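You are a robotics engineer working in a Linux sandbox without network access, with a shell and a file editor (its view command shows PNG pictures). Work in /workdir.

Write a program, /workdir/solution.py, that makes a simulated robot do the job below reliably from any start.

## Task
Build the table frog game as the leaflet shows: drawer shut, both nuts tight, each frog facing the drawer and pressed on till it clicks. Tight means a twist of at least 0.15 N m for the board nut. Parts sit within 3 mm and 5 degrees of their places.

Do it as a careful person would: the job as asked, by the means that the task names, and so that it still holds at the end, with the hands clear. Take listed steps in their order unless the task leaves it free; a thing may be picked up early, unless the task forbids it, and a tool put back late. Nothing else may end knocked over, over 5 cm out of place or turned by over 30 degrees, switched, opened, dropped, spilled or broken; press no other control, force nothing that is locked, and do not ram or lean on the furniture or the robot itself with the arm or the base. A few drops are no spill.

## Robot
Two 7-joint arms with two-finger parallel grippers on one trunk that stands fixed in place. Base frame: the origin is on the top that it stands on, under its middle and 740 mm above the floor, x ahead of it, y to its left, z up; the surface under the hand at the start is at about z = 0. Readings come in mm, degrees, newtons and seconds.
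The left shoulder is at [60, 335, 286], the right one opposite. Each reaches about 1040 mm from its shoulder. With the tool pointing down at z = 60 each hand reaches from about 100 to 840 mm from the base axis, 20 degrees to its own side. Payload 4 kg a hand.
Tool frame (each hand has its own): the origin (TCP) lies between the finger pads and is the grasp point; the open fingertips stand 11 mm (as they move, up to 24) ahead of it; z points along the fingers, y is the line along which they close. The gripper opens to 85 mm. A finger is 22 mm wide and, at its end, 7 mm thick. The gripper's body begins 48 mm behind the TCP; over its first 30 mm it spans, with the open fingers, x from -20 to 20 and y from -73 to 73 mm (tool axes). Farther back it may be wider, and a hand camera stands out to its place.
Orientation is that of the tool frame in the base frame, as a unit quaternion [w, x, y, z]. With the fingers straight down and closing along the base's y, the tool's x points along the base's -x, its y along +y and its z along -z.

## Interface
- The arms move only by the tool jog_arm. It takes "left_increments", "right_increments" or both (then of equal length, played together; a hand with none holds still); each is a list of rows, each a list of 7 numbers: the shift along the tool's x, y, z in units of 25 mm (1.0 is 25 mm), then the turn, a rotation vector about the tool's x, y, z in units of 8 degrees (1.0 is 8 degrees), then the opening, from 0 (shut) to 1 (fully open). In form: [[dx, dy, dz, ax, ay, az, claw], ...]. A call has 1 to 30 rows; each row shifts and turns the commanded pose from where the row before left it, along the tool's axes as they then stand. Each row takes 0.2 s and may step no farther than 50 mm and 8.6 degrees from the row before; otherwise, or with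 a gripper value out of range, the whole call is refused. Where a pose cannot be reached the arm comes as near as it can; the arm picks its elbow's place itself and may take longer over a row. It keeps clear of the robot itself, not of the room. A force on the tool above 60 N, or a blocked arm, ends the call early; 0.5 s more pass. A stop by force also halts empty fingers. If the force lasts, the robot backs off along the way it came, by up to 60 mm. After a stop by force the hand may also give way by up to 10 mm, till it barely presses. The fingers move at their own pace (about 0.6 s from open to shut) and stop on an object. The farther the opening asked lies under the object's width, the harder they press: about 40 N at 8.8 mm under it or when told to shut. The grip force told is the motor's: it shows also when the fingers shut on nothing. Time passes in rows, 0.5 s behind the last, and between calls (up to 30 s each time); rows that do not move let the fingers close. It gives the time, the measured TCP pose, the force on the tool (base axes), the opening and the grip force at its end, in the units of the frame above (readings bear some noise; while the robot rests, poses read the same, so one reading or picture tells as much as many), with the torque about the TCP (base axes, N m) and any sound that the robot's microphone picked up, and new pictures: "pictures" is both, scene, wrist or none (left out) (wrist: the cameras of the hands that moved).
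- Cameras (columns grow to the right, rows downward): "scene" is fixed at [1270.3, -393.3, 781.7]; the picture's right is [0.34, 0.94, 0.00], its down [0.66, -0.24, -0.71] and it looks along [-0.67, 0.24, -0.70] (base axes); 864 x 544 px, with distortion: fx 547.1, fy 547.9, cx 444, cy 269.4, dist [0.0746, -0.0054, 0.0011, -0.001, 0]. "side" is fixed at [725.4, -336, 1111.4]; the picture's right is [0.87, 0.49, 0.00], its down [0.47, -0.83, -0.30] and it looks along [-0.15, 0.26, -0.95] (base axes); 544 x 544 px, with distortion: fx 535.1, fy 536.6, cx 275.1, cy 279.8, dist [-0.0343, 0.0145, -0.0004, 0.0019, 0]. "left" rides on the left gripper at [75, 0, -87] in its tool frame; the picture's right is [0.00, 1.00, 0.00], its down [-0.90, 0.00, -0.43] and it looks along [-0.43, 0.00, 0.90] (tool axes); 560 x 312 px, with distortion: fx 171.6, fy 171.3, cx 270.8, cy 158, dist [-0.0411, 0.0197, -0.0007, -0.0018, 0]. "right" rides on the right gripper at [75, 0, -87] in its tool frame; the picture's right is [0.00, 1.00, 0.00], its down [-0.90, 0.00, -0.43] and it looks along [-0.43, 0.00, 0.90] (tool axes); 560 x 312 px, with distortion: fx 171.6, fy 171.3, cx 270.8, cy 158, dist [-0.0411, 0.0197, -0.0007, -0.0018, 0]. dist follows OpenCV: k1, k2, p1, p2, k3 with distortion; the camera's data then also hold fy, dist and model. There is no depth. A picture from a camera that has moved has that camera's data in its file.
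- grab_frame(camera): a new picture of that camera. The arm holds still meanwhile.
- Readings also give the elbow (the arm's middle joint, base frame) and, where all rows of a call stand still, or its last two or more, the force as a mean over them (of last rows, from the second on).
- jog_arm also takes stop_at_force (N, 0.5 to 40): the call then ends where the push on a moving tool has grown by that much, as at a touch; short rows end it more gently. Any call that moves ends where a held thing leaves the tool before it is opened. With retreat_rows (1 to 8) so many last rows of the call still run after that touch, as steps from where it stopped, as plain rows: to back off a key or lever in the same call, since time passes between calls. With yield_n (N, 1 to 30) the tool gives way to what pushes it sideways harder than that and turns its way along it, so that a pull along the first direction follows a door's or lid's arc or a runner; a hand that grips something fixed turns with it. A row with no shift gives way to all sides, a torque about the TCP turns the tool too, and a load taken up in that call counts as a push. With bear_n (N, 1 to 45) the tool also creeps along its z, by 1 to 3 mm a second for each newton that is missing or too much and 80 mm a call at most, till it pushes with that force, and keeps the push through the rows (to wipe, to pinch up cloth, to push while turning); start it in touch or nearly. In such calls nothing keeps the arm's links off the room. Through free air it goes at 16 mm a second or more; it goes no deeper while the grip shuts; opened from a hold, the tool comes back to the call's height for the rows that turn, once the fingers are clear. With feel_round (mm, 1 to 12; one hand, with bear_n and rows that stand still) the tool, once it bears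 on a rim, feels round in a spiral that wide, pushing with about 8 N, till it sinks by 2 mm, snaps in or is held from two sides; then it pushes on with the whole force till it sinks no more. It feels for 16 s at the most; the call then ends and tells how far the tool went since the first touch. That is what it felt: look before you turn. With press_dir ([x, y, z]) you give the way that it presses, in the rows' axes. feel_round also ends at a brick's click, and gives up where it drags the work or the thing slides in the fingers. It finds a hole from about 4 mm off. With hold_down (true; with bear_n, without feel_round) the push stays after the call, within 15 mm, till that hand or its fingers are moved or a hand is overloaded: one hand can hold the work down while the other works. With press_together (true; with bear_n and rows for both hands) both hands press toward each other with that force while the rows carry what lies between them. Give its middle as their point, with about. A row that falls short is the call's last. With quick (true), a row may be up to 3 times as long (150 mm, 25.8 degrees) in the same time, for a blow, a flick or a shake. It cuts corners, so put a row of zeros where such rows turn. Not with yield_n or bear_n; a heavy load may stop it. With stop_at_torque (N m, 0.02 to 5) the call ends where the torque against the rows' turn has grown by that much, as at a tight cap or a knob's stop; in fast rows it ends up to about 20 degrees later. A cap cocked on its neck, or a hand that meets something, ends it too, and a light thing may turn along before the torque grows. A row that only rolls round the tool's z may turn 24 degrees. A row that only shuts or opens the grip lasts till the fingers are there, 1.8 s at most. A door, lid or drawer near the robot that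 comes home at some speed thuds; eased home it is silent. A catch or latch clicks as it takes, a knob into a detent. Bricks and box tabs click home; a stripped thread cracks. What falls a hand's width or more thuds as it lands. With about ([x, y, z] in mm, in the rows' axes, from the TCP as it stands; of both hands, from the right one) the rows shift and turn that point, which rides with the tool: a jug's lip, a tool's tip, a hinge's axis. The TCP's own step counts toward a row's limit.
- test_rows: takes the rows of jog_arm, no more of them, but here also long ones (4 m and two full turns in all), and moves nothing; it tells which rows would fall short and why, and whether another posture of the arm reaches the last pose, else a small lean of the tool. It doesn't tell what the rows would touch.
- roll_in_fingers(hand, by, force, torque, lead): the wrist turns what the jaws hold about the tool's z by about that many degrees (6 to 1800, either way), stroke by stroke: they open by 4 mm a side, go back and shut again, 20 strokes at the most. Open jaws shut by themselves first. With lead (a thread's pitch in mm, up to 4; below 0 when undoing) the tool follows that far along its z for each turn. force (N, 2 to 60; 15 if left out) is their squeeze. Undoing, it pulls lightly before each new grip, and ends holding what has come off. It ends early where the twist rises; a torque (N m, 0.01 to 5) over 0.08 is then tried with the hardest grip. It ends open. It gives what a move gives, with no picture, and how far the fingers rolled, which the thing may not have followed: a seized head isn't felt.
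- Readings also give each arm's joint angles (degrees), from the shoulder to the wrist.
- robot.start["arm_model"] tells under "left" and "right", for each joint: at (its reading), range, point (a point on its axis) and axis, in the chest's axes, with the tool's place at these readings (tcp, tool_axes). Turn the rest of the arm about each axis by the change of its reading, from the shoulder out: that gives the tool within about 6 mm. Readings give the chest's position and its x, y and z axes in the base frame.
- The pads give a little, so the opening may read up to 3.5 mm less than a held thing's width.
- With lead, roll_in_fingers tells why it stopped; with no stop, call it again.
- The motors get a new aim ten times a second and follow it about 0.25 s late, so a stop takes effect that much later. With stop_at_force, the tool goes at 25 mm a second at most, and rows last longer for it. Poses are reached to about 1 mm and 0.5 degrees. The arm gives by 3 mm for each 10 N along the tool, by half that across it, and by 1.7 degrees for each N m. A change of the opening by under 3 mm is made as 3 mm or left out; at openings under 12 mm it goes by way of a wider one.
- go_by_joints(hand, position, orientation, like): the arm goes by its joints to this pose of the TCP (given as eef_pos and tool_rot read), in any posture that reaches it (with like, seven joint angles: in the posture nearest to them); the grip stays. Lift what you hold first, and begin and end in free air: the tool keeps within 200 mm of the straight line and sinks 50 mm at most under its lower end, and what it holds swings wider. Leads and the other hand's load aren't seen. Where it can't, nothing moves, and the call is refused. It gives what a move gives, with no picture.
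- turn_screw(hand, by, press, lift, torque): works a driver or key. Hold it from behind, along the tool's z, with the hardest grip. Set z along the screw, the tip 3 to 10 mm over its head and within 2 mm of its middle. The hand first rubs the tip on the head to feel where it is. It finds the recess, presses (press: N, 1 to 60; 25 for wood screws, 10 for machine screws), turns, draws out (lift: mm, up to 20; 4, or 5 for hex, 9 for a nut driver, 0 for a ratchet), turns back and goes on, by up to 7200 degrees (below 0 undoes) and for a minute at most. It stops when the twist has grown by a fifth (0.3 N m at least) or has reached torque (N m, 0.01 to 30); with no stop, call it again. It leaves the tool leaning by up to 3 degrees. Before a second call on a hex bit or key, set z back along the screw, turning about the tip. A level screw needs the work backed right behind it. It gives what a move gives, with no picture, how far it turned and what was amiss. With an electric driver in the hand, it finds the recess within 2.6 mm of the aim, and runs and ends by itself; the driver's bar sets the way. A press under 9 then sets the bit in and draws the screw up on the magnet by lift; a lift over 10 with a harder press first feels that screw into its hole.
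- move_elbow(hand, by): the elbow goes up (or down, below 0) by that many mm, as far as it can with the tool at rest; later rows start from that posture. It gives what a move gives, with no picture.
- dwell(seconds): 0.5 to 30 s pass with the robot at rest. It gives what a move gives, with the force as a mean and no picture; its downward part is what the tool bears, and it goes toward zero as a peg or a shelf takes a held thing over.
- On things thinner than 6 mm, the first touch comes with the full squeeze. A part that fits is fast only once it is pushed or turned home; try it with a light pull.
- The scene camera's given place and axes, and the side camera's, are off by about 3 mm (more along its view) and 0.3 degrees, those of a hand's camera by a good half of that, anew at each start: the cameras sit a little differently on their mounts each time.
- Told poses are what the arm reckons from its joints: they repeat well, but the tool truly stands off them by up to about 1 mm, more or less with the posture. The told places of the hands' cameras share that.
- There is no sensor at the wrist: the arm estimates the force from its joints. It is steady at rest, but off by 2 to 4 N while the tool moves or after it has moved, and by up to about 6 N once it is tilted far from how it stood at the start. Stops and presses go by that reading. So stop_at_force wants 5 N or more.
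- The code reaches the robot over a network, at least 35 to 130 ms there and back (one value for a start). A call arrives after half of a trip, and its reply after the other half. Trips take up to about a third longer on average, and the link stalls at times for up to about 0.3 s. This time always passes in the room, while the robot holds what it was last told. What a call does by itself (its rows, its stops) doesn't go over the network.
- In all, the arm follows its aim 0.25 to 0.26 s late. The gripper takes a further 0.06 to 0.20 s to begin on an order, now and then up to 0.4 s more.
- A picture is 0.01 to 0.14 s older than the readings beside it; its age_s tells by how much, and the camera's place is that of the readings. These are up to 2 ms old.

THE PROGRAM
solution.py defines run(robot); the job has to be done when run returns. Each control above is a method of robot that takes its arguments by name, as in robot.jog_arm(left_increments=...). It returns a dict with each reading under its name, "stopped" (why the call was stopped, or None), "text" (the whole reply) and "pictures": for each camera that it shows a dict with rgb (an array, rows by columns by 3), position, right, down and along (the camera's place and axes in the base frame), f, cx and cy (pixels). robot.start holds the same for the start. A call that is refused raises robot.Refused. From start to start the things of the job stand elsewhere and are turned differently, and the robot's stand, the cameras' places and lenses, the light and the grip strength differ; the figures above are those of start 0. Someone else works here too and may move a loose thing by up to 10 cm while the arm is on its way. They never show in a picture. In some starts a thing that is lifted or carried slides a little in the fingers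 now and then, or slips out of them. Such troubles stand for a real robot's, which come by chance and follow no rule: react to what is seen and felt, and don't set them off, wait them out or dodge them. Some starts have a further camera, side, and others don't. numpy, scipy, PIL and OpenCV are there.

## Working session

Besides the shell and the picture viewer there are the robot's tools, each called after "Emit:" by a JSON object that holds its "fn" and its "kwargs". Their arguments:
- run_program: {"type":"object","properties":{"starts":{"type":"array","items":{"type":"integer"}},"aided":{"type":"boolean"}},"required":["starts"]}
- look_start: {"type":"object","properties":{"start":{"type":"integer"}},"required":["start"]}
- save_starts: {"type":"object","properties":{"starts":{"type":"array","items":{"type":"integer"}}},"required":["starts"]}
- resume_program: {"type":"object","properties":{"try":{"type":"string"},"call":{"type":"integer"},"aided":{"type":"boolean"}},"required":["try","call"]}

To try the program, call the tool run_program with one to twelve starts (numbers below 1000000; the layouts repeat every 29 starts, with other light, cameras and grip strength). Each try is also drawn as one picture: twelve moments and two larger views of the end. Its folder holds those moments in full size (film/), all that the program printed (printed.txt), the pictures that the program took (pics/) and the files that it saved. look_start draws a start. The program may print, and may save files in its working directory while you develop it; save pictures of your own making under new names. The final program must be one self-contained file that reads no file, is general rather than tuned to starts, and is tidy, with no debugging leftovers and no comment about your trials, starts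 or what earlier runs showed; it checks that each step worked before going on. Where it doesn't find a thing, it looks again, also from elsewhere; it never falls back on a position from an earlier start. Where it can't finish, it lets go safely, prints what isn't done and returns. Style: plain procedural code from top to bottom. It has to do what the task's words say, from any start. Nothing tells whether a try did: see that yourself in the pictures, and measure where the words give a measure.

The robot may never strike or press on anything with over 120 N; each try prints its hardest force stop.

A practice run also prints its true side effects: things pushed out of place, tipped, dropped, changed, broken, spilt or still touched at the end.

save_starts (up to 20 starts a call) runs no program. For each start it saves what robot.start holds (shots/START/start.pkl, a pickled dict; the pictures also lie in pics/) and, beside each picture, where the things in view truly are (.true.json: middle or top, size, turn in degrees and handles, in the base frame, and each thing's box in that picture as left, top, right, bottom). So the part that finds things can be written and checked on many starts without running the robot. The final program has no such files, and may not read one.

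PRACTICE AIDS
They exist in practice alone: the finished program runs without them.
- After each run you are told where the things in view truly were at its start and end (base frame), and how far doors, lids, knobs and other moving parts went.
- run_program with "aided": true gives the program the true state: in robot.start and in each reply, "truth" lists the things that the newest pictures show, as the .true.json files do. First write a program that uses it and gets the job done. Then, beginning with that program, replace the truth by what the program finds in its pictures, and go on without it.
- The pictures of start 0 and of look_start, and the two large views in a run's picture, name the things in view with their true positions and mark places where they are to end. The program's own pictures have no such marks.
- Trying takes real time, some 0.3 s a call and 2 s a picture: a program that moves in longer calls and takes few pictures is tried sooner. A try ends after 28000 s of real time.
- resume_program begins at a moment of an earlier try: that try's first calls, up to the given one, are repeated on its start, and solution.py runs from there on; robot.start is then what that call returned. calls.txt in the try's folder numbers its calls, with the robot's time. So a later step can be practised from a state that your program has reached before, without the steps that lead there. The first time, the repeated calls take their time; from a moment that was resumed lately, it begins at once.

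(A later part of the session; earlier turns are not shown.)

```bash
cd /workdir && cat dev/j_job.py; cat tools/lib.py tools/vw.py tools/lg.sh tools/ed.py tools/build.py
```

```text
# ---------------------------------------------------------------- the job

PLACES = {  # in the leaflet's order: what each part goes into, its pose in that, and how deep it goes in
    "drawer": ("cabinet", shift(0, -25, 11), 126),
    "divider 1": ("drawer", flat(-26, 17, 90, 5), 29), "divider 2": ("drawer", flat(26, 17, 90, 5), 29),
    "board": ("cabinet", shift(0, -12.5, 62), 14),
    "nut 1": ("cabinet", shift(-88, -42, 70), 6), "nut 2": ("cabinet", shift(88, -42, 70), 6),
    "small frog 1": ("board", shift(-60, 32.5, 8), 7), "small frog 2": ("board", shift(60, 32.5, 8), 7),
    "big frog": ("board", shift(0, 32.5, 8), 7),
    "wheel": ("board", shift(0, -27.5, 16.3), 11),
    "backboard": ("cabinet", shift(0, 63, 62), 18)}
WORKROOM = [block(-95, 95, -75, 75, 0, 150), block(-100, 100, -255, -75, 0, 150),  # the cabinet and the drawer's way to it
            block(-88, 88, -42, -42, 250, 400, 100)]  # the hand as it turns the nuts


def home_of(name):
    base, goal, _ = PLACES[name]
    return pose_of(base) @ goal


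def track_of(name):
    """The poses through which a part is led to its place."""
    if name == "drawer":
        return [home_of(name) @ shift(0, -out, up) for out, up in ((140, 70), (140, 2), (90, 2), (35, 2))]
    return [raised(home_of(name), height) for height in (PLACES[name][2] + 55, PLACES[name][2] + 15, 0)]


def is_in(name):
    return S["things"][name]["on"] == PLACES[name][0]


def sits(name):
    """Whether a part is in its place, as last seen; a nut or the wheel may be turned about its axis."""
    home, T = home_of(name), pose_of(name)
    far = np.linalg.norm(apply(home, kind_of(name)["middle"]) - apply(T, kind_of(name)["middle"]))
    axes = {"nut": [2], "wheel": [0]}.get(S["things"][name]["kind"], [0, 1, 2])
    return is_in(name) and far < 2.5 and all(home[:3, i] @ T[:3, i] > np.cos(np.radians(4)) for i in axes)


def hindrances():
    """With the cabinet where it is now thought to be: how many parts no grip would get at in their turn.

    It is infinite if a part couldn't be led to its place."""
    count = 0
    for name, (base, _, _) in PLACES.items():
        options = workable(name, finals(name), track_of(name), "put")
        if not options or (name == "backboard" and is_found(name) and not takings(name, options)):
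            return np.inf
        count += is_found(name) and not takings(name, options_for(name))
        put(name, home_of(name), base)
    return count


def plan_workplace():
    """A pose for the cabinet with room to work on it, and the loose things that are in the way there."""
    now = on_table(KINDS["cabinet"], pose_of("cabinet"))
    poses = np.concatenate([[now], *table_poses(80, 25, range(0, 360, 15))])
    cost = awkwardness(poses[:, :2, 3]) + 0.01 * np.linalg.norm(poses[:, :2, 3] - now[:2, 3], axis=1)
    cost[1:] += S["bother"]
    loose = [name for name in PLACES if S["things"][name]["on"] is None and name != "drawer"]
    fixed = clearance(poses, WORKROOM, thing_blocks("cabinet", *loose) + POST + [column(hand) for hand in HANDS], 60.0)
    cost += np.where((fixed > 8) & on_known_table((poses @ shift(0, -170))[:, :2, 3], 50), 0.3 * (60 - fixed), np.inf)
    keep = np.flatnonzero(np.isfinite(cost))
    in_way = np.array([clearance(poses[keep], WORKROOM, placed(pose_of(name), kind_of(name)["blocks"])) < 8 for name in loose])
    cost = cost[keep] + np.array([50 if name == "board" else 25 for name in loose]) @ in_way
    taking = takings("cabinet", options_for("cabinet"))
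    things, plans = S["things"], []
    for i in np.argsort(cost)[:40]:
        if plans and (len(plans) == 8 or cost[i] > min(plans)[0]):
            break
        T, blocking = poses[keep[i]], [name for name, hit in zip(loose, in_way[:, i]) if hit]
        S["things"] = {name: {**thing, "pose": AWAY} if name in blocking else dict(thing) for name, thing in things.items()}
        movable = keep[i] == 0 or workable("cabinet", taking, downward(T), "put")
        put("cabinet", T)
        hindered = hindrances() if movable else np.inf
        S["things"] = things
        if np.isfinite(hindered):
            plans.append((cost[i] + 40 * hindered, keep[i], T, blocking))
    if not plans:
        raise Trouble("there is no room to work on the cabinet")
    _, index, T, blocking = min(plans)
    DBG('workplace', P(T), 'stay' if index == 0 else 'move', blocking, ['%.0f' % plan[0] for plan in plans])
    return T, blocking, index > 0


def place_cabinet():
    """Makes room to work on the cabinet, by moving it or what lies near it."""
    for _ in range(6):
        T, blocking, move = plan_workplace()
        if blocking:
            move_aside(blocking[0], finals(blocking[0]), placed(T, WORKROOM))
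        elif move:
            set_down(fetch("cabinet", downward(T)), T)
            S["bother"] += 20
        else:
            return
    raise Trouble("the cabinet didn't get to a place with room")


def leave(hand, T):
    """Lets go of a part that has been put in, and looks how it sits."""
    name = held_by(hand)
    let_go(hand)
    put(name, T, PLACES[name][0])
    locate(pictures_of_work(hand, 3), name)
    DBG('  left', name, D(inv(home_of(name)) @ pose_of(name)))


def fit_drawer(name):
    """Slides the drawer in as far as the fingers allow, then pushes it shut by its knob."""
    base, goal, depth = PLACES[name]
    if not is_in(name):
        place_cabinet()
        hand = fetch(name, track_of(name))
        aim(hand, base, shift(0, -140, 15) @ goal)
        insert(hand, base, shift(0, -36, 2) @ goal, depth - 36, np.array([0.0, 1.0, 0.0]))
        leave(hand, home_of(name) @ shift(0, -35))
    pushes = grips((0, -87, 17), 0, 90, (0,), 0) + grips((0, -88, 17), 0, 90, (-15, 15, -30, 30), 0)
    home = home_of(name)
    hand, push = reach_for(name, pushes, [home, pose_of(name) @ shift(0, -12)])
    glide(hand, home @ shift(0, 4) @ push, pace=4, stop_at_force=8)
    DBG('  pushed', D(inv(home) @ tool(hand) @ inv(push)), S["now"][hand + "_ft_force"])
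    put(name, home @ shift(0, min(0, (inv(home) @ tool(hand) @ inv(push))[1, 3])), base)
    back = shift(*-15 * home[:3, 1]) @ tool(hand)
    glide(hand, back, backed(back, 70), pace=15)
    S["lost"].add(name)


def lower_in(name):
    """Lowers a part into its place."""
    hand = fetch(name, track_of(name))
    if name.startswith(("divider", "backboard")):
        watch(hand)
    insert(hand, *PLACES[name])
    leave(hand, home_of(name) if gap(home_of(name), pose_of(name))[0] < 4 else pose_of(name))


def fit_nut(name):
    """Sets a nut on its stud and turns it down till it is tight."""
    base, goal, depth = PLACES[name]
    if is_in(name):
        hand, _ = reach_for(name, finals(name), [raised(home_of(name), 3.5)])
    else:
        hand = fetch(name, track_of(name))
        aim(hand, base, raised(goal, depth + 4))
        glide(hand, holding(name, home_of(name)), pace=3, stop_at_force=6)
        DBG('  nut down', D(inv(home_of(name)) @ pose_of(name)), S["now"][hand + "_ft_force"])
        look_at_work(hand, base, 1)
        put(name, raised(home_of(name), depth), base)
    height = finals(name)[0]["pose"][2, 3] + 3.5
    S["claw"][hand] = 38
    for _ in range(5):
        stopped = call("roll_in_fingers", hand=hand, by=1800, force=20, torque=0.25, lead=1)
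        DBG('  rolled', D(inv(home_of(name) @ shift(0, 0, height)) @ tool(hand) @ DOWN), opening_of(hand))
        if stopped:
            break
        glide(hand, home_of(name) @ flat(0, 0, yaw_of(inv(home_of(name)) @ tool(hand) @ DOWN), height) @ DOWN, pace=2)
    if "twist" in str(stopped):
        put(name, home_of(name), base)
        S["fast"].add(name)
    glide(hand, backed(tool(hand), 70), pace=15)
    S["lost"].add(name)


def fit_frog(name):
    """Sets a frog on its peg; once it is seen there, takes it by its body, turns it to the front and presses it on."""
    base, goal, depth = PLACES[name]
    if name not in S["fast"] and not (is_in(name) and gap(pose_of(name), home_of(name))[0] < 3):
        hand = fetch(name, track_of(name))
        S["clicks"] = 0
        insert(hand, base, raised(goal, 2), depth - 2)
        leave(hand, home_of(name))
    else:
        askew = yaw_of(inv(home_of(name)) @ pose_of(name))
        taken = home_of(name) @ turn("z", askew)
        righted = taken @ turn("z", -np.clip(askew, -50, 50))
        hand, grip = reach_for(name, kind_of(name)["presses"], [righted, taken])
        set_claw(hand, 0)
        DBG('  body', '%.1f' % askew, D(inv(taken @ grip) @ tool(hand)), opening_of(hand))
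        glide(hand, tool(hand) @ inv(taken @ grip) @ righted @ grip, stop_at_torque=0.3)
        put(name, righted, base)
        for force in (20, 30, 38, 45, 45):
            if not S["clicks"] and abs(askew) < 5:
                bear(hand, -UP, force, 8)
                DBG('  pressed', force, (inv(home_of(name)) @ tool(hand) @ shift(0, 0, fingertip(opening_of(hand))))[:3, 3], S["now"][hand + "_ft_force"], opening_of(hand))
        set_claw(hand, kind_of(name)["presses"][0]["gape"])
        glide(hand, backed(tool(hand), 70), pace=15)
    if S["clicks"]:
        S["fast"].add(name)
    S["lost"].add(name)


def is_done(name):
    return sits(name) and (name in S["fast"] or not name.startswith(("nut", "small frog", "big frog")))


def get_ready(name):
    """Before a part is worked on: finds what was lost and empties the hands of anything else."""
    find_lost()
    for hand in HANDS:
        if held_by(hand) not in (None, name) and not (held_by(hand) == "cabinet" and name == "drawer"):
            move_aside(held_by(hand), finals(held_by(hand)))


def build(name):
    """Works on a part until it is seen to be in its place."""
    step = {"drawer": fit_drawer, "nut": fit_nut, "small frog": fit_frog, "big frog": fit_frog}.get(S["things"][name]["kind"], lower_in)
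    for _ in range(12):
        try:
            get_ready(name)
            if is_done(name):
                return
            step(name)
        except Trouble as trouble:
            print(f"{name}: {trouble}"[:70])
            DBG('TROUBLE', name, trouble)
    raise Stuck(f"the {name} didn't get into its place")
import sys,pickle,glob,os,json
sys.path.insert(0,'/workdir/tools')
from mont import mont
import build as builder
exec(compile(builder.source('x_dbg'),'/tmp/lib_src.py','exec')); open('/tmp/lib_src.py','w').write(builder.source('x_dbg'))
class Fake:
    class Refused(Exception): pass
def true_things(s):
    out={}
    for f in sorted(glob.glob(f'/workdir/shots/{s}/pics/*.true.json')):
        for t in json.load(open(f))['things']: out[(t['name'],tuple(t['centre']))]=t
    return list(out.values())
def load_start(s):
    r=Fake(); r.start=pickle.load(open(f'/workdir/shots/{s}/start.pkl','rb')); begin(r); things_from_truth(true_things(s)); return r
def rundir(run):
    a=str(run).split('_'); return glob.glob('/workdir/runs/%03d_start%s'%(int(a[0]),a[1] if len(a)>1 else '*'))[0]
def V(run,n):
    v=pickle.load(open(rundir(run)+f'/{n}.pkl','rb')); v['soft']=cv2.GaussianBlur(np.float32(v['rgb']),(0,0),0.6); return v
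def names(run,pre): return [os.path.basename(f)[:-4] for f in sorted(glob.glob(rundir(run)+f'/{pre}*.pkl'))]
def draw(v,items=(),s=2,crop=None,pad=25,blocks=()):
    im=cv2.resize(v['rgb'][...,::-1],None,fx=s,fy=s,interpolation=cv2.INTER_CUBIC); allp=[]
    for it in items:
        part,T=it[:2]
        p,a=visible_outline(v,part,T,it[2] if len(it)>2 else ())
        if not len(p): continue
        uv=project(v,apply(T,p))[0]; allp.append(uv)
        for q in uv: cv2.circle(im,(int((q[0]+.5)*s*16-8),int((q[1]+.5)*s*16-8)),14,(255,0,255),-1,cv2.LINE_AA,4)
    for fr,hf,r in blocks:
        hf=hf+r; o=cage(-hf[0],hf[0],-hf[1],hf[1],-hf[2],hf[2],1.5); uv,d=project(v,apply(fr,o[:,:3]))
        for q in uv[d>10]: cv2.circle(im,(int((q[0]+.5)*s),int((q[1]+.5)*s)),0,(0,255,0),-1)
    if isinstance(crop,str) and allp:
        a=np.vstack(allp); crop=[*np.maximum(a.min(0)-pad,0).astype(int),*(a.max(0)+pad).astype(int)]
    if crop is not None and not isinstance(crop,str): im=im[int(max(0,crop[1])*s):int(crop[3]*s),int(max(0,crop[0])*s):int(crop[2]*s)]
    return im

def restore(run,c):
    have=[int(n[1:]) for n in names(run,'v0')+names(run,'v1')]; c=max(h for h in have if h<=c)
    v=V(run,'v%04d'%c); S.update(v['S']); S['ground']=TABLE; S['log']=False
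    if 'now' in v: S['now']=v['now']; return v
    S['now']={'t':0}
    for h in HANDS:
        side=1 if h=='left' else -1; T=v['tool'] if h==v['camera'] else flat(300, 450 * side, 180 + 30 * side, 430) @ DOWN
        x,y,z,w=Rotation.from_matrix(T[:3,:3]).as_quat()
        S['now'].update({h+'_eef_pos':T[:3,3]-S['bias'][h],h+'_tool_rot':[w,x,y,z],h+'_gripper_width':S['things'][held_by(h)]['grip']['width'] if held_by(h) else 85, h+'_joint angles':np.zeros(7)})
        if held_by(h): q=follow(h,S['things'][held_by(h)]['grip']['take'],T,10)[0][0]
        else: q=postures_for(h,[[T]],[TABLE])[0][0]
        S['now'][h+'_joint angles']=q
    return v
# usage: vw.py run_start cols scale names(comma|all|none) call call ...   (crop with name list if 'c' prefix)
exec(open('/workdir/tools/lib.py').read())
run,cols,sc,which=sys.argv[1],int(sys.argv[2]),float(sys.argv[3]),sys.argv[4]
crop=which.startswith('@'); which=which.lstrip('@')
ims=[]; have=[int(n[1:]) for n in names(run,'v0')+names(run,'v1')]
calls=[]
for a in sys.argv[5:]:
    if '-' in a: lo,hi=map(int,a.split('-')); calls+=[c for c in have if lo<=c<=hi]
    else: calls.append(max(c for c in have if c<=int(a)))
for c in calls:
    v=V(run,'v%04d'%c); ns=list(v['poses']) if which=='all' else [] if which=='none' else which.split(',')
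    items=[(KINDS[v['things'][n]['kind']],v['poses'][n],[b for m in v['poses'] if m!=n for b in placed(v['poses'][m],KINDS[v['things'][m]['kind']]['blocks'])]) for n in ns]
    ims.append(draw(v,items,s=sc,crop='auto' if crop else None))
mont(ims,cols,1,'/workdir/v/m.png',labels=calls)
#!/bin/bash
# lg.sh run start from_pattern [nlines]
f=/workdir/runs/$(printf %03d $1)_start$2/log.txt
n=$(grep -n -m1 -- "$3" $f | cut -d: -f1)
sed -n "${n:-1},\$p" $f | head -${4:-60} | cut -c1-${5:-190}

def sub(f,a,b,n=1):
    p=f'/workdir/dev/{f}.py'; s=open(p).read(); assert s.count(a)>=1,(f,a); open(p,'w').write(s.replace(a,b) if n==0 else s.replace(a,b,n))
def redef(f,name,text):
    import re
    p=f'/workdir/dev/{f}.py'; s=open(p).read(); m=re.search(r'^def %s\(.*?(?=\n\n\n|\Z)'%name,s,re.S|re.M); assert m,(f,name)
    tail=s[m.end():]; open(p,'w').write(s[:m.start()]+text.strip('\n')+(tail if tail else '\n') if text.strip() else s[:m.start()]+tail.lstrip('\n'))
import sys,glob
LIB=['a_math','b_kin','c_shapes','c_parts','d_edges','e_space','f_move','g_see','h_find','i_handle','j_job']
import os
def source(*tails):
    return ''.join(open(f'/workdir/dev/{f}.py').read() for f in LIB+list(tails) if os.path.exists(f'/workdir/dev/{f}.py'))
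if __name__=='__main__':
    open('/workdir/solution.py','w').write(source(*sys.argv[1:]))
```

```bash
cd /workdir && ls runs | tail -20; for s in 8 9; do echo == $s; grep -n "TROUBLE\|checkpoint\|force" runs/023_start$s/log.txt | cut -c1-200 | head -50; done
```

```text
021_start0
021_start2
021_start20
021_start3
021_start4
021_start7
022_start0
022_start2
022_start20
022_start3
022_start4
022_start7
023_start0
023_start1
023_start2
023_start4
023_start5
023_start6
023_start8
023_start9
== 8
20: 216.7 c63 == checkpoint survey cpu 35 pics 26
25: 237.5 c68     <jog_arm> {'stop_at_force': 10} stopped in row 7 (left hand): touch
27: 242.0 c70 TROUBLE drawer the fingers didn't get hold of the small frog 1
30: 264.7 c78 TROUBLE drawer there is no way to move the small frog 1 to a free spot
32: 264.7 c78 TROUBLE drawer there is no way to move the small frog 1 to a free spot
34: 264.7 c78 TROUBLE drawer there is no way to move the small frog 1 to a free spot
36: 264.7 c78 TROUBLE drawer there is no way to move the small frog 1 to a free spot
38: 264.7 c78 TROUBLE drawer there is no way to move the small frog 1 to a free spot
40: 264.7 c78 TROUBLE drawer there is no way to move the small frog 1 to a free spot
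42: 264.7 c78 TROUBLE drawer there is no way to move the small frog 1 to a free spot
44: 264.7 c78 TROUBLE drawer there is no way to move the small frog 1 to a free spot
46: 264.7 c78 TROUBLE drawer there is no way to move the small frog 1 to a free spot
48: 264.7 c78 TROUBLE drawer there is no way to move the small frog 1 to a free spot
50: 264.7 c78 TROUBLE drawer there is no way to move the small frog 1 to a free spot
== 9
20: 209.9 c64 == checkpoint survey cpu 34 pics 28
28: 248.7 c80     <jog_arm> {'stop_at_force': 7} stopped in row 6 (right hand): touch
49: 288.3 c105     <jog_arm> {'stop_at_force': 7} stopped in row 4 (right hand): touch
53: 298.5 c107     <jog_arm> {'stop_at_force': 7} stopped in row 4 (right hand): touch
60: 303.6 c110 TROUBLE drawer the cabinet isn't where it was
68: 347.1 c122     <jog_arm> {} stopped in row 14 (right hand): the force on the tool passed its limit at 78 N (the readings are from after the stop); the commanded pose is now the measured one
69: 350.7 c123     <jog_arm> {'stop_at_force': 7} stopped in row 3 (right hand): touch
71: 353.6 c124 TROUBLE drawer something is in the way under the drawer
84: 399.1 c147     <jog_arm> {'stop_at_force': 7} stopped in row 6 (right hand): touch
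114: 472.8 c188 == checkpoint drawer cpu 79 pics 59
140: 512.1 c214     <jog_arm> {'stop_at_force': 7} stopped in row 9 (left hand): touch
153: 518.8 c221 == checkpoint divider 1 cpu 82 pics 71
179: 558.1 c247     <jog_arm> {'stop_at_force': 7} stopped in row 9 (left hand): touch
191: 564.1 c253 == checkpoint divider 2 cpu 85 pics 83
209: 615.1 c276 == checkpoint board cpu 87 pics 89
221: 636.3 c292     <jog_arm> {'stop_at_force': 6} stopped in row 3 (left hand): touch
225: 637.5 c294     <roll_in_fingers> {'hand': 'left', 'by': 1800, 'force': 20, 'torque': 0.25, 'lead': 1} fingers rolled: 1030.0 / strokes: 6
227: 703.9 c296     <roll_in_fingers> {'hand': 'left', 'by': 1800, 'force': 20, 'torque': 0.25, 'lead': 1} fingers rolled: 910.0 / strokes: 6
229: 777.2 c298     <roll_in_fingers> {'hand': 'left', 'by': 1800, 'force': 20, 'torque': 0.25, 'lead': 1} fingers rolled: 258.0 / strokes: 4 / stopped: the twist at the wrist rose to the torque asked
233: 827.3 c304 == checkpoint nut 1 cpu 89 pics 96
```

```bash
cd /workdir && sed -n 20,30p runs/023_start8/log.txt | cut -c1-220; echo; sed -n 20,114p runs/023_start9/log.txt | cut -c1-200
```

```text
 216.7 c63 == checkpoint survey cpu 35 pics 26
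 216.7 c63 workplace [475.0 50.0 0.0 | yaw 90.0 tilt 0.0] move ['small frog 1'] ['81', '61']
 216.7 c63 stopover small frog 1 [355.2 -253.1 18.2 | yaw -13.0 tilt 77.7]
 216.7 c63 pick small frog 1 ('small frog 1', 'left', 77) 49 [491.7 -75.6 17.2 | yaw 66.7 tilt 78.0] [484.2 -62.2 31.6 | yaw -60.1 tilt 24.0]
 234.7 c66   locate small frog 1 0.70 [0.50 -0.60 0.13 | 0.59 0.50 5.24] others 0.47 1 ERR -0.4 0.1 -0.0 y-11.4 t-0.6
 237.5 c68     <jog_arm> {'stop_at_force': 10} stopped in row 7 (left hand): touch
 239.6 c68   grasp [1.70 1.77 -7.79 | 0.18 0.03 0.80] opening 49.9 of 32 0.0
 242.0 c70 TROUBLE drawer the fingers didn't get hold of the small frog 1
 264.7 c78   locate small frog 1 0.75 [-0.70 0.63 -0.04 | -0.54 -0.37 -4.96] others 0.53 2 ERR 0.1 0.1 -1.2 y-3.1 t-0.1
 264.7 c78 workplace [475.0 50.0 0.0 | yaw 90.0 tilt 0.0] move ['small frog 1'] ['81', '61']
 264.7 c78 TROUBLE drawer there is no way to move the small frog 1 to a free spot

 209.9 c64 == checkpoint survey cpu 34 pics 28
 209.9 c64 workplace [275.0 -50.0 0.0 | yaw -60.0 tilt 0.0] move [] ['40']
 209.9 c64 fetch cabinet 20 15 ['29', '32', '33']
 209.9 c64 pick cabinet ('cabinet', 'right', 6) 29 [188.9 -88.6 -0.4 | yaw 96.3 tilt 0.1] [125.8 -91.6 74.2 | yaw 96.3 tilt 15.0]
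 229.6 c68   locate cabinet 0.89 [0.97 -0.49 -0.44 | 0.15 0.03 -0.22]  1 ERR 0.3 1.4 -0.9 y0.1 t0.1
 234.7 c72   grasp [-0.02 -0.21 -0.27 | 0.35 0.22 -0.07] opening 24.1 of 24 38.1
 238.0 c75   held cabinet 0.75 [-0.41 1.06 -0.09 | 1.01 -0.15 -0.07] 1 ERR 0.6 1.8 0.0 y-0.2 t0.2
 246.7 c78   held cabinet 0.72 [-0.25 1.12 -0.35 | 1.07 -0.35 0.14] 1 ERR 0.5 1.7 0.3 y-0.5 t0.0
 248.7 c80     <jog_arm> {'stop_at_force': 7} stopped in row 6 (right hand): touch
 250.8 c80   set down cabinet [-0.86 0.79 1.07 | 0.01 0.01 -0.03] [0.3, 1.4, -8.9]
 253.5 c83   locate cabinet 0.77 [-0.23 0.24 -0.53 | 0.05 0.02 0.41]  1 ERR 0.3 2.4 -0.5 y-0.6 t0.1
 253.5 c83 workplace [275.3 -48.5 0.0 | yaw -59.6 tilt 0.0] stay [] ['14']
 253.5 c83 fetch drawer 14 3 ['117', '130', '144']
 253.5 c83 pick drawer ('drawer', 'right', 57) 117 [337.9 -511.0 -0.4 | yaw 145.1 tilt 0.0] [345.7 -463.2 39.5 | yaw -34.9 tilt 20.0]
 264.9 c86   locate drawer 0.97 [-1.17 0.04 -0.20 | -0.09 0.12 0.04]  1 ERR -0.2 0.3 -0.6 y0.2 t0.1
 270.1 c90   grasp [-0.80 0.61 0.95 | 0.26 0.24 -0.12] opening 28.9 of 28.7 37.9
 273.1 c93   held drawer 0.95 [0.38 0.60 -1.06 | -0.13 -0.23 0.12] 1 ERR -0.4 -0.3 0.2 y0.1 t0.3
 281.5 c97   held drawer 0.90 [0.37 0.58 -1.02 | 0.02 -0.16 0.11] 1 ERR 0.8 1.6 -1.0 y-0.6 t0.2
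 281.5 c97   locate cabinet 0.96 [-0.37 -0.70 0.18 | -0.08 0.01 -0.09]  1 ERR -0.4 2.4 -0.3 y-0.7 t0.0
 281.5 c97   aim [-0.85 1.31 54.26 | 0.08 -0.20 0.07]
 284.5 c99   held drawer 0.89 [0.35 0.54 -1.17 | 0.02 -0.34 0.12] 1 ERR 1.1 1.7 -0.7 y-0.6 t0.4
 284.5 c99   locate cabinet 0.95 [-0.03 0.20 0.01 | -0.03 0.01 -0.05]  1 ERR! -0.3 2.6 -0.3 y-0.8 t0.1
 284.5 c99   aim [0.77 -0.44 0.43 | 0.12 -0.39 0.12]
 285.6 c101   held drawer 0.88 [0.34 0.56 -1.16 | -0.03 -0.24 0.02] 1 ERR 1.2 1.0 -1.1 y-0.7 t0.4
 285.6 c101   locate cabinet 0.97 [-0.21 -0.26 -0.00 | 0.03 0.00 0.18]  1 ERR! -0.6 2.6 -0.3 y-0.6 t0.1
 285.6 c101   aim [-0.88 -9.56 13.16 | -0.21 0.30 -0.11]
 287.2 c103   held drawer 0.84 [0.33 0.55 -1.21 | 0.15 -0.35 -0.02] 1 ERR 0.7 1.6 -0.3 y-0.7 t0.2
 287.2 c103   locate cabinet 0.84 [0.10 -0.10 0.04 | -0.03 -0.02 0.22]  1 ERR -0.6 2.5 -0.3 y-0.4 t0.1
 287.2 c103   aim [-0.26 -0.22 -0.18 | -0.04 -0.13 -0.36]
 288.3 c105     <jog_arm> {'stop_at_force': 7} stopped in row 4 (right hand): touch
 289.7 c105   slid [0.22 -86.55 0.54 | 0.19 -0.04 0.42] [-0.3, 0.5, 0.0]
 289.7 c106     <jog_arm> {'bear_n': 9, 'press_dir': [-0.005406756604346491, 0.9999524837108515, 0.00811155370568582], 'feel_round': 2} the right tool went since the first touch: [33.8, 26.6, 0.1] / s
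 298.5 c106   felt [-13.68 -45.33 1.14 | -0.36 1.90 9.24] [-0.3, 0.9, -1.2]
 298.5 c107     <jog_arm> {'stop_at_force': 7} stopped in row 4 (right hand): touch
 300.0 c107   slid [-14.76 -41.79 0.68 | -0.58 2.09 9.88] [-2.8, 3.2, -0.6]
 300.0 c108   held drawer 0.81 [0.80 0.68 -1.22 | 0.80 -1.08 -1.39] 1 ERR 0.9 1.3 -1.7 y-0.4 t1.1
 300.0 c108   inserted [-14.93 -43.02 -0.47 | -1.57 1.28 10.97] [-2.8, 3.2, -0.6]
 303.6 c109   slid [-13.03 -97.31 -0.54 | -1.21 1.14 10.09] [0.7, 0.8, -0.3]
 303.6 c110   held drawer 0.92 [0.90 0.64 -1.29 | 0.08 -1.38 -0.87] 1 ERR 1.7 1.6 -1.0 y-0.5 t0.0
 303.6 c110   locate cabinet 0.45 [1.30 1.33 1.23 | 0.09 -0.03 -9.18]  1 ERR! -10.9 -14.0 0.9 y0.5 t0.0
 303.6 c110 TROUBLE drawer the cabinet isn't where it was
 326.1 c118   locate cabinet 0.20 [-0.05 4.73 0.31 | 0.04 -0.02 -0.15]  2 ERR! -8.6 -11.1 0.0 y9.5 t0.0
 326.1 c118   locate cabinet 0.20 [-0.05 4.73 0.31 | 0.04 -0.02 -0.15]  2 ERR! -8.6 -11.1 0.0 y9.5 t0.0
 326.1 c118   locate cabinet 0.96 [-5.62 17.90 0.33 | -0.14 -0.01 -10.23]  1 ERR -0.0 0.5 0.0 y-0.6 t0.2
 326.1 c118   locate cabinet 0.88 [-0.28 0.13 -0.66 | 0.24 0.02 0.01]  1 ERR -0.1 0.7 -0.6 y-0.6 t0.0
 326.1 c118 workplace [275.0 -50.0 0.0 | yaw -60.0 tilt 0.0] move [] ['60']
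 326.1 c118 fetch cabinet 20 20 ['16', '18', '22']
 347.1 c121   held drawer 0.92 [0.97 0.70 -1.27 | 0.26 -1.45 -0.67] 1 ERR 2.3 1.6 -0.6 y-0.3 t0.4
 347.1 c122     <jog_arm> {} stopped in row 14 (right hand): the force on the tool passed its limit at 78 N (the readings are from after the stop); the commanded pose is now the measured one
 350.7 c123     <jog_arm> {'stop_at_force': 7} stopped in row 3 (right hand): touch
 351.8 c123   set down drawer [-7.00 12.16 66.29 | 6.33 1.27 0.78] [0.3, 2.7, 0.3]
 353.6 c124 TROUBLE drawer something is in the way under the drawer
 353.6 c124 workplace [400.0 200.0 0.0 | yaw -135.0 tilt 0.0] move ['board', 'nut 1'] ['140']
 353.6 c124 stopover board [430.0 -460.0 0.0 | yaw -114.6 tilt 0.0]
 367.1 c128   held drawer 0.75 [0.10 0.64 -8.25 | 1.27 -4.44 -0.64] 1 ERR 0.3 -0.6 -1.3 y-0.4 t-0.3
 374.2 c130   set down drawer [-0.44 0.25 0.14 | -0.06 0.21 0.35] [-0.5, -0.1, 5.3]
 377.1 c133   locate drawer 0.93 [-0.07 0.03 -0.71 | -0.03 0.04 -0.15]  1 ERR 1.5 -0.7 -0.7 y-0.4 t0.1
 377.1 c133 workplace [275.0 -50.0 0.0 | yaw -60.0 tilt 0.0] move [] ['60']
 377.1 c133 fetch cabinet 20 20 ['15', '17', '21']
 377.1 c133 pick cabinet ('cabinet', 'right', 0) 15 [286.9 -34.3 -0.6 | yaw -69.6 tilt 0.0] [345.9 -12.3 74.6 | yaw 110.4 tilt 0.0]
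 387.5 c136   locate cabinet 0.92 [2.71 -5.81 0.51 | 0.02 0.00 -3.95]  1 ERR 1.3 2.1 -0.1 y-0.5 t0.1
 392.7 c140   grasp [0.33 -0.04 -0.10 | 0.30 0.10 -0.20] opening 24.1 of 24 37.5
 395.6 c143   held cabinet 0.76 [-1.13 0.10 -1.68 | -1.47 0.07 0.20] 1 ERR 1.3 0.8 1.1 y-0.4 t1.4
 397.3 c145   held cabinet 0.74 [-1.21 -0.09 -1.74 | -1.60 -0.06 0.35] 1 ERR 1.8 1.2 0.9 y-0.5 t1.4
 399.1 c147     <jog_arm> {'stop_at_force': 7} stopped in row 6 (right hand): touch
 401.1 c147   set down cabinet [0.40 0.86 2.17 | -0.03 -0.21 0.06] [0.3, 2.0, -10.7]
 403.8 c150   locate cabinet 0.85 [-1.27 -0.64 -0.27 | 0.05 -0.02 0.32]  1 ERR 0.7 1.9 -0.3 y-0.6 t0.1
 403.8 c150 workplace [274.8 -49.1 0.0 | yaw -59.6 tilt 0.0] stay [] ['14']
 403.8 c150 fetch drawer 14 3 ['120', '127', '140']
 403.8 c150 pick drawer ('drawer', 'right', 57) 120 [430.5 -459.6 -0.7 | yaw -114.4 tilt 0.1] [382.1 -460.7 39.3 | yaw 65.6 tilt 20.0]
 413.8 c153   locate drawer 0.94 [-0.34 0.12 0.19 | 0.00 0.04 0.00]  1 ERR 1.7 -0.4 -0.5 y-0.4 t0.1
 419.1 c157   grasp [1.06 0.52 0.32 | -0.01 0.08 -0.16] opening 28.9 of 28.7 38.0
 422.1 c160   held drawer 0.94 [-1.31 0.60 -0.72 | 0.03 -0.29 -0.09] 1 ERR 1.2 -0.7 -0.7 y-0.2 t0.2
 429.7 c164   held drawer 0.90 [-1.26 0.62 -0.71 | -0.01 -0.18 0.02] 1 ERR 0.7 1.6 -1.0 y-0.5 t0.1
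 429.7 c164   locate cabinet 0.94 [-1.11 -1.22 -0.27 | -0.09 0.06 -0.25]  1 ERR -0.8 2.2 -0.5 y-0.9 t0.0
 429.7 c164   aim [1.80 1.51 55.41 | 0.13 -0.07 0.33]
 432.7 c166   held drawer 0.90 [-1.26 0.56 -0.83 | 0.07 -0.28 0.07] 1 ERR 0.7 2.3 -0.5 y-0.1 t0.4
 432.7 c166   locate cabinet 0.95 [0.33 0.67 0.22 | -0.11 -0.03 0.13]  1 ERR -0.0 2.3 -0.3 y-0.7 t0.1
 432.7 c166   aim [0.45 -1.11 -0.59 | 0.01 -0.41 -0.32]
 433.7 c168   held drawer 0.89 [-1.27 0.55 -0.87 | 0.02 -0.35 0.04] 1 ERR 0.9 1.5 -0.5 y-0.6 t0.0
 433.7 c168   locate cabinet 0.96 [0.29 -0.26 -0.03 | 0.09 0.05 0.06]  1 ERR -0.1 1.9 -0.4 y-0.7 t0.1
 433.7 c168   aim [-0.54 -9.12 13.66 | 0.01 -0.06 0.09]
 435.1 c170   held drawer 0.85 [-1.31 0.56 -0.88 | 0.16 -0.32 -0.03] 1 ERR 1.0 1.7 -0.5 y-0.7 t0.2
 435.1 c170   locate cabinet 0.85 [-0.12 -0.25 -0.09 | 0.01 0.03 0.05]  1 ERR -0.4 1.8 -0.4 y-0.6 t0.1
 435.1 c170   aim [-0.70 -0.62 -0.15 | -0.09 0.10 -0.03]
 441.5 c172   slid [0.41 2.80 -0.56 | -0.13 0.21 -0.13] [0.8, -1.5, 0.2]
 441.5 c173   held drawer 0.88 [-1.09 0.60 -0.90 | 0.22 -0.67 0.05] 1 ERR 1.7 1.3 -0.8 y-0.9 t0.2
 441.5 c173   inserted [0.32 2.96 -0.39 | -0.16 -0.14 -0.22] [0.8, -1.5, 0.2]
 444.2 c176   locate cabinet 0.55 [0.37 1.69 -0.49 | 0.04 -0.09 -0.30]  1 ERR! -2.8 -0.6 -0.9 y1.1 t0.0
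 444.2 c176   locate drawer 0.94 [0.01 0.00 -0.07 | -0.06 0.08 0.04]  1 ERR 1.3 1.3 -1.0 y0.1 t0.1
 444.2 c176   left drawer [0.01 -35.00 -0.07 | -0.06 0.08 0.04]
 463.4 c182   pushed [-1.28 2.98 -0.15 | -0.08 0.14 0.09] [-0.3, -2.5, 0.9]
 472.8 c188   locate cabinet 0.77 [0.94 4.11 -0.07 | 0.02 -0.09 -0.68]  2 ERR 1.2 0.7 -1.0 y0.4 t0.1
 472.8 c188   locate drawer 0.85 [0.18 -1.39 0.01 | -0.22 0.31 -0.18]  2 ERR 0.4 0.5 -1.0 y0.2 t0.3
 472.8 c188 == checkpoint drawer cpu 79 pics 59
```

```bash
cd /workdir && grep -n "no way\|off the way\|no free way" runs/02[23]_*/log.txt | cut -c1-260; python3 tools/vw.py 23_8 2 1.5 all 66 72-78
```

```text
runs/022_start3/log.txt:199: 925.2 c289     REFUSED go_by_joints it found no way there; nothing moved {'position': array([315.2, -66.6, 185.4]), 'orientation': array([-0.4,  0.4,  0.8,  0.2]), 'like': array([  6.7,  31.6,  -1.8, 117.1, 129.1, -67.7, -31.7])} f
runs/022_start3/log.txt:205: 937.4 c292     REFUSED go_by_joints it found no way there; nothing moved {'position': array([314.4, -86.1,  58.5]), 'orientation': array([ 0.2,  0.9,  0.3, -0.1]), 'like': array([ 30.1,  46.6, -36.4, 105.3,  38.9,  63.6, -51.6])} f
runs/022_start3/log.txt:575:1482.8 c551     REFUSED go_by_joints it found no way there; nothing moved {'position': array([584.6,  40.2, 344.7]), 'orientation': array([ 0.1,  0.7,  0.7, -0.1]), 'like': array([  21.7,   37.4,    0.6,   48.4,  -14.6,   89.5, -108
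runs/022_start7/log.txt:284:1334.7 c482     REFUSED go_by_joints it found no way there; nothing moved {'position': array([248. , -51.9,  95.4]), 'orientation': array([ 0.2,  0.7, -0.5,  0.4]), 'like': array([  90.4,   53.3,   18.9,   92.9,   15. ,   78.8, -149
runs/023_start0/log.txt:93: 472.9 c175 TROUBLE divider 1 there is no way to move the divider 1 to a free spot
runs/023_start0/log.txt:95: 472.9 c175 TROUBLE divider 1 there is no way to move the divider 1 to a free spot
runs/023_start0/log.txt:97: 472.9 c175 TROUBLE divider 1 there is no way to move the divider 1 to a free spot
runs/023_start0/log.txt:99: 472.9 c175 TROUBLE divider 1 there is no way to move the divider 1 to a free spot
runs/023_start0/log.txt:101: 472.9 c175 TROUBLE divider 1 there is no way to move the divider 1 to a free spot
runs/023_start0/log.txt:103: 472.9 c175 TROUBLE divider 1 there is no way to move the divider 1 to a free spot
runs/023_start0/log.txt:105: 472.9 c175 TROUBLE divider 1 there is no way to move the divider 1 to a free spot
runs/023_start0/log.txt:107: 472.9 c175 TROUBLE divider 1 there is no way to move the divider 1 to a free spot
runs/023_start0/log.txt:109: 472.9 c175 TROUBLE divider 1 there is no way to move the divider 1 to a free spot
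runs/023_start0/log.txt:111: 472.9 c175 TROUBLE divider 1 there is no way to move the divider 1 to a free spot
runs/023_start0/log.txt:113: 472.9 c175 TROUBLE divider 1 there is no way to move the divider 1 to a free spot
runs/023_start1/log.txt:214:1031.3 c304     REFUSED go_by_joints it found no way there; nothing moved {'position': array([528.4, -10.5, 183.9]), 'orientation': array([ 0. ,  0.9, -0.1,  0.3]), 'like': array([ 49.7,  27.5,   7.2, 107.3,  43. ,  19. , -70.1])} f
runs/023_start1/log.txt:215:1031.3 c304     REFUSED go_by_joints it found no way there; nothing moved {'position': array([ 403.6, -217.3,  228.6]), 'orientation': array([ 0.2,  0.8, -0.4,  0.3]), 'like': array([ 65.1,  27.6,  10.8, 106.7,  82.5,  -5.6, -84.5])
runs/023_start1/log.txt:216:1034.9 c306     REFUSED go_by_joints it found no way there; nothing moved {'position': array([528.4, -10.5, 183.9]), 'orientation': array([ 0. ,  0.9, -0.1,  0.3]), 'like': array([ 49.7,  27.5,   7.2, 107.3,  43. ,  19. , -70.1])} f
runs/023_start2/log.txt:98: 504.4 c197 TROUBLE divider 1 there is no way to move the divider 1 to a free spot
runs/023_start2/log.txt:100: 504.4 c197 TROUBLE divider 1 there is no way to move the divider 1 to a free spot
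runs/023_start2/log.txt:102: 504.4 c197 TROUBLE divider 1 there is no way to move the divider 1 to a free spot
runs/023_start2/log.txt:104: 504.4 c197 TROUBLE divider 1 there is no way to move the divider 1 to a free spot
runs/023_start2/log.txt:106: 504.4 c197 TROUBLE divider 1 there is no way to move the divider 1 to a free spot
runs/023_start2/log.txt:108: 504.4 c197 TROUBLE divider 1 there is no way to move the divider 1 to a free spot
runs/023_start2/log.txt:110: 504.4 c197 TROUBLE divider 1 there is no way to move the divider 1 to a free spot
runs/023_start2/log.txt:112: 504.4 c197 TROUBLE divider 1 there is no way to move the divider 1 to a free spot
runs/023_start2/log.txt:114: 504.4 c197 TROUBLE divider 1 there is no way to move the divider 1 to a free spot
runs/023_start2/log.txt:116: 504.4 c197 TROUBLE divider 1 there is no way to move the divider 1 to a free spot
runs/023_start5/log.txt:38: 262.9 c87     REFUSED go_by_joints it found no way there; nothing moved {'position': array([760.7, -16.5, 195.7]), 'orientation': array([ 0.3, -0.1,  0.9,  0. ]), 'like': array([ 34.7,  56.7,  -4.9,  46. ,  36.5,  58.9, 114.7])} fro
runs/023_start5/log.txt:39: 262.9 c87     REFUSED go_by_joints it found no way there; nothing moved {'position': array([797.4,  82. , 247.6]), 'orientation': array([ 0. ,  1. , -0.1,  0.2]), 'like': array([20.5, 57. ,  5.3, 28.9, -2.9, 73.2, -0.6])} from [   6
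runs/023_start5/log.txt:40: 262.9 c87     REFUSED go_by_joints it found no way there; nothing moved {'position': array([810.1, 104.7, 303.1]), 'orientation': array([0.2, 0.9, 0.4, 0.1]), 'like': array([ 13.4,  57.2,  10.4,  20.4, -22.5,  80.3, -58.2])} from [ 
runs/023_start5/log.txt:41: 267.8 c89     REFUSED go_by_joints it found no way there; nothing moved {'position': array([797.4,  82. , 247.6]), 'orientation': array([ 0. ,  1. , -0.1,  0.2]), 'like': array([20.5, 57. ,  5.3, 28.9, -2.9, 73.2, -0.6])} from [ 13.
runs/023_start5/log.txt:42: 272.4 c91     REFUSED go_by_joints it found no way there; nothing moved {'position': array([760.7, -16.5, 195.7]), 'orientation': array([ 0.3, -0.1,  0.9,  0. ]), 'like': array([ 34.7,  56.7,  -4.9,  46. ,  36.5,  58.9, 114.7])} fro
runs/023_start5/log.txt:214: 993.6 c305   off the way [ 54.8  43.1  -1.1  97.7  30.8   7.4 144.7] [ 56.13  42.97   0.91  98.05  23.57   6.47 151.11]
runs/023_start5/log.txt:215: 994.4 c306   off the way [ 54.9  43.1  -1.   97.7  30.8   7.4 144.6] [ 56.13  42.97   0.91  98.05  23.57   6.47 151.11]
runs/023_start5/log.txt:216: 995.3 c307   off the way [ 54.9  43.1  -1.   97.7  30.8   7.4 144.6] [ 56.13  42.97   0.91  98.05  23.57   6.47 151.11]
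runs/023_start5/log.txt:217: 996.1 c308   off the way [ 54.9  43.1  -1.   97.7  30.8   7.4 144.6] [ 56.13  42.97   0.91  98.05  23.57   6.47 151.11]
runs/023_start5/log.txt:218: 996.1 c308 TROUBLE small frog 1 no free way for the left arm
runs/023_start5/log.txt:414:1559.0 c588   off the way [129.4 -12.6  10.3 101.3  10.4  95.8  33.6] [-25.99  -6.05   0.73  89.59   0.08  96.46  -3.27]
runs/023_start5/log.txt:416:1594.5 c597   off the way [111.   -1.7  10.3 107.8  17.2  84.9  90.2] [ 51.82  53.69  33.02  25.34  10.96  90.29 -67.88]
runs/023_start5/log.txt:420:1683.9 c626   off the way [129.9  -0.6  -6.9 112.5  -2.9  77.5 -15.9] [136.48   6.57  -0.22 123.93  -3.3   59.13 -14.76]
runs/023_start5/log.txt:421:1685.6 c627   off the way [128.8   6.8  -8.9 123.8  -2.2  58.9 -16.4] [136.48   6.57  -0.22 123.93  -3.3   59.13 -14.76]
runs/023_start5/log.txt:422:1686.5 c628   off the way [128.8   6.7  -8.9 123.8  -2.2  58.9 -16.4] [136.48   6.57  -0.22 123.93  -3.3   59.13 -14.76]
runs/023_start5/log.txt:423:1687.3 c629   off the way [128.8   6.7  -8.9 123.8  -2.2  58.9 -16.4] [136.48   6.57  -0.22 123.93  -3.3   59.13 -14.76]
runs/023_start5/log.txt:424:1687.3 c629 TROUBLE backboard no free way for the left arm
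runs/023_start6/log.txt:66: 401.3 c142   off the way [17.7  5.  -5.  98.  15.2 71.9 50.5] [ 70.87  15.42   0.09 106.9   28.71  46.86 106.  ]
runs/023_start6/log.txt:418:1793.4 c632   off the way [ 93.7  -0.7  -0.6  85.5   4.  104.6 -25. ] [162.64 -36.79   2.61 112.47   1.61 104.29  79.85]
runs/023_start6/log.txt:419:1822.7 c639   off the way [ 98.3  -0.9   4.2  85.8   3.8 104.5 -24.6] [162.61 -36.8    2.58 112.47   1.6  104.29  79.86]
runs/023_start8/log.txt:30: 264.7 c78 TROUBLE drawer there is no way to move the small frog 1 to a free spot
runs/023_start8/log.txt:32: 264.7 c78 TROUBLE drawer there is no way to move the small frog 1 to a free spot
runs/023_start8/log.txt:34: 264.7 c78 TROUBLE drawer there is no way to move the small frog 1 to a free spot
runs/023_start8/log.txt:36: 264.7 c78 TROUBLE drawer there is no way to move the small frog 1 to a free spot
runs/023_start8/log.txt:38: 264.7 c78 TROUBLE drawer there is no way to move the small frog 1 to a free spot
runs/023_start8/log.txt:40: 264.7 c78 TROUBLE drawer there is no way to move the small frog 1 to a free spot
runs/023_start8/log.txt:42: 264.7 c78 TROUBLE drawer there is no way to move the small frog 1 to a free spot
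runs/023_start8/log.txt:44: 264.7 c78 TROUBLE drawer there is no way to move the small frog 1 to a free spot
runs/023_start8/log.txt:46: 264.7 c78 TROUBLE drawer there is no way to move the small frog 1 to a free spot
runs/023_start8/log.txt:48: 264.7 c78 TROUBLE drawer there is no way to move the small frog 1 to a free spot
runs/023_start8/log.txt:50: 264.7 c78 TROUBLE drawer there is no way to move the small frog 1 to a free spot
```

View /workdir/v/m.png

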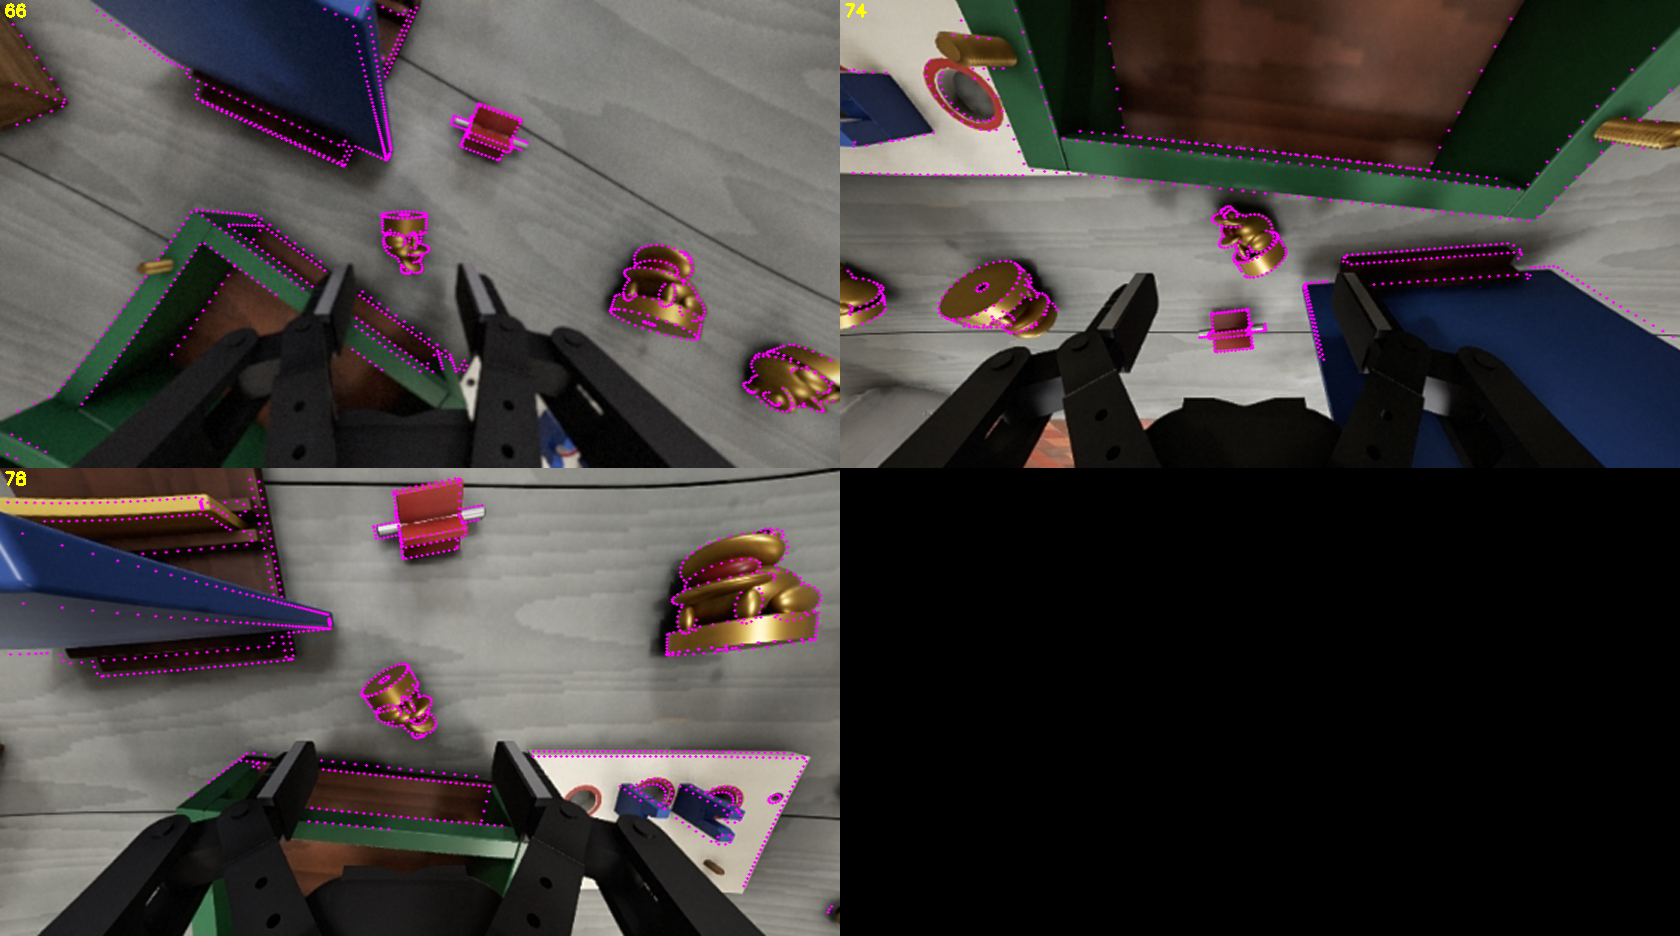

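```bash
cd /workdir && grep -h "left the\|leaves the\|slipp" runs/0[12]*/log.txt | cut -c1-230 | sed 's/^ *[0-9.]* c[0-9]* *//' | sort | uniq -c | sort -rn | head -30; grep -l "slipp\|left the tool" runs/0[12]*/log.txt | wc -l; ls -d runs/0[12]* | wc -l
```

```text
      5 TROUBLE small frog 1 the small frog 1 slipped out of the fingers
      4 <go_by_joints> {'hand': 'right'} stopped (right hand): the held thing left the tool; the commanded pose is now the measured one
      3 TROUBLE divider 1 the divider 1 slipped out of the fingers
      2 TROUBLE drawer the drawer slipped out of the fingers
      2 TROUBLE divider 2 the divider 2 slipped out of the fingers
      2 <jog_arm> {} stopped in row 4 (right hand): the held thing left the tool; the commanded pose is now the measured one
      2 <go_by_joints> {'hand': 'right'} heard: thud / stopped (right hand): the held thing left the tool; the commanded pose is now the measured one
      2 <go_by_joints> {'hand': 'left'} stopped (left hand): the held thing left the tool; the commanded pose is now the measured one
      1 TROUBLE nut 2 the nut 2 slipped out of the fingers
      1 TROUBLE drawer the cabinet slipped out of the fingers
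      1 TROUBLE divider 1 stopped (right hand): the held thing left the tool; the commanded pose is now the measured one
      1 TROUBLE board the board slipped out of the fingers
      1 TROUBLE big frog the big frog slipped out of the fingers
      1 TROUBLE backboard the backboard slipped out of the fingers
      1 <jog_arm> {} stopped in row 5 (left hand): the held thing left the tool; the commanded pose is now the measured one
      1 <jog_arm> {} stopped in row 4 (left hand): the held thing left the tool; the commanded pose is now the measured one
      1 <jog_arm> {} stopped in row 16 (right hand): the held thing left the tool; the commanded pose is now the measured one
      1 <jog_arm> {} heard: thud / stopped in row 17 (right hand): the held thing left the tool; the commanded pose is now the measured one
      1 <go_by_joints> {'hand': 'left'} stopped (right hand): the held thing left the tool; the commanded pose is now the measured one
      1 <go_by_joints> {'hand': 'left'} heard: thud / stopped (left hand): the held thing left the tool; the commanded pose is now the measured one
14
49
```

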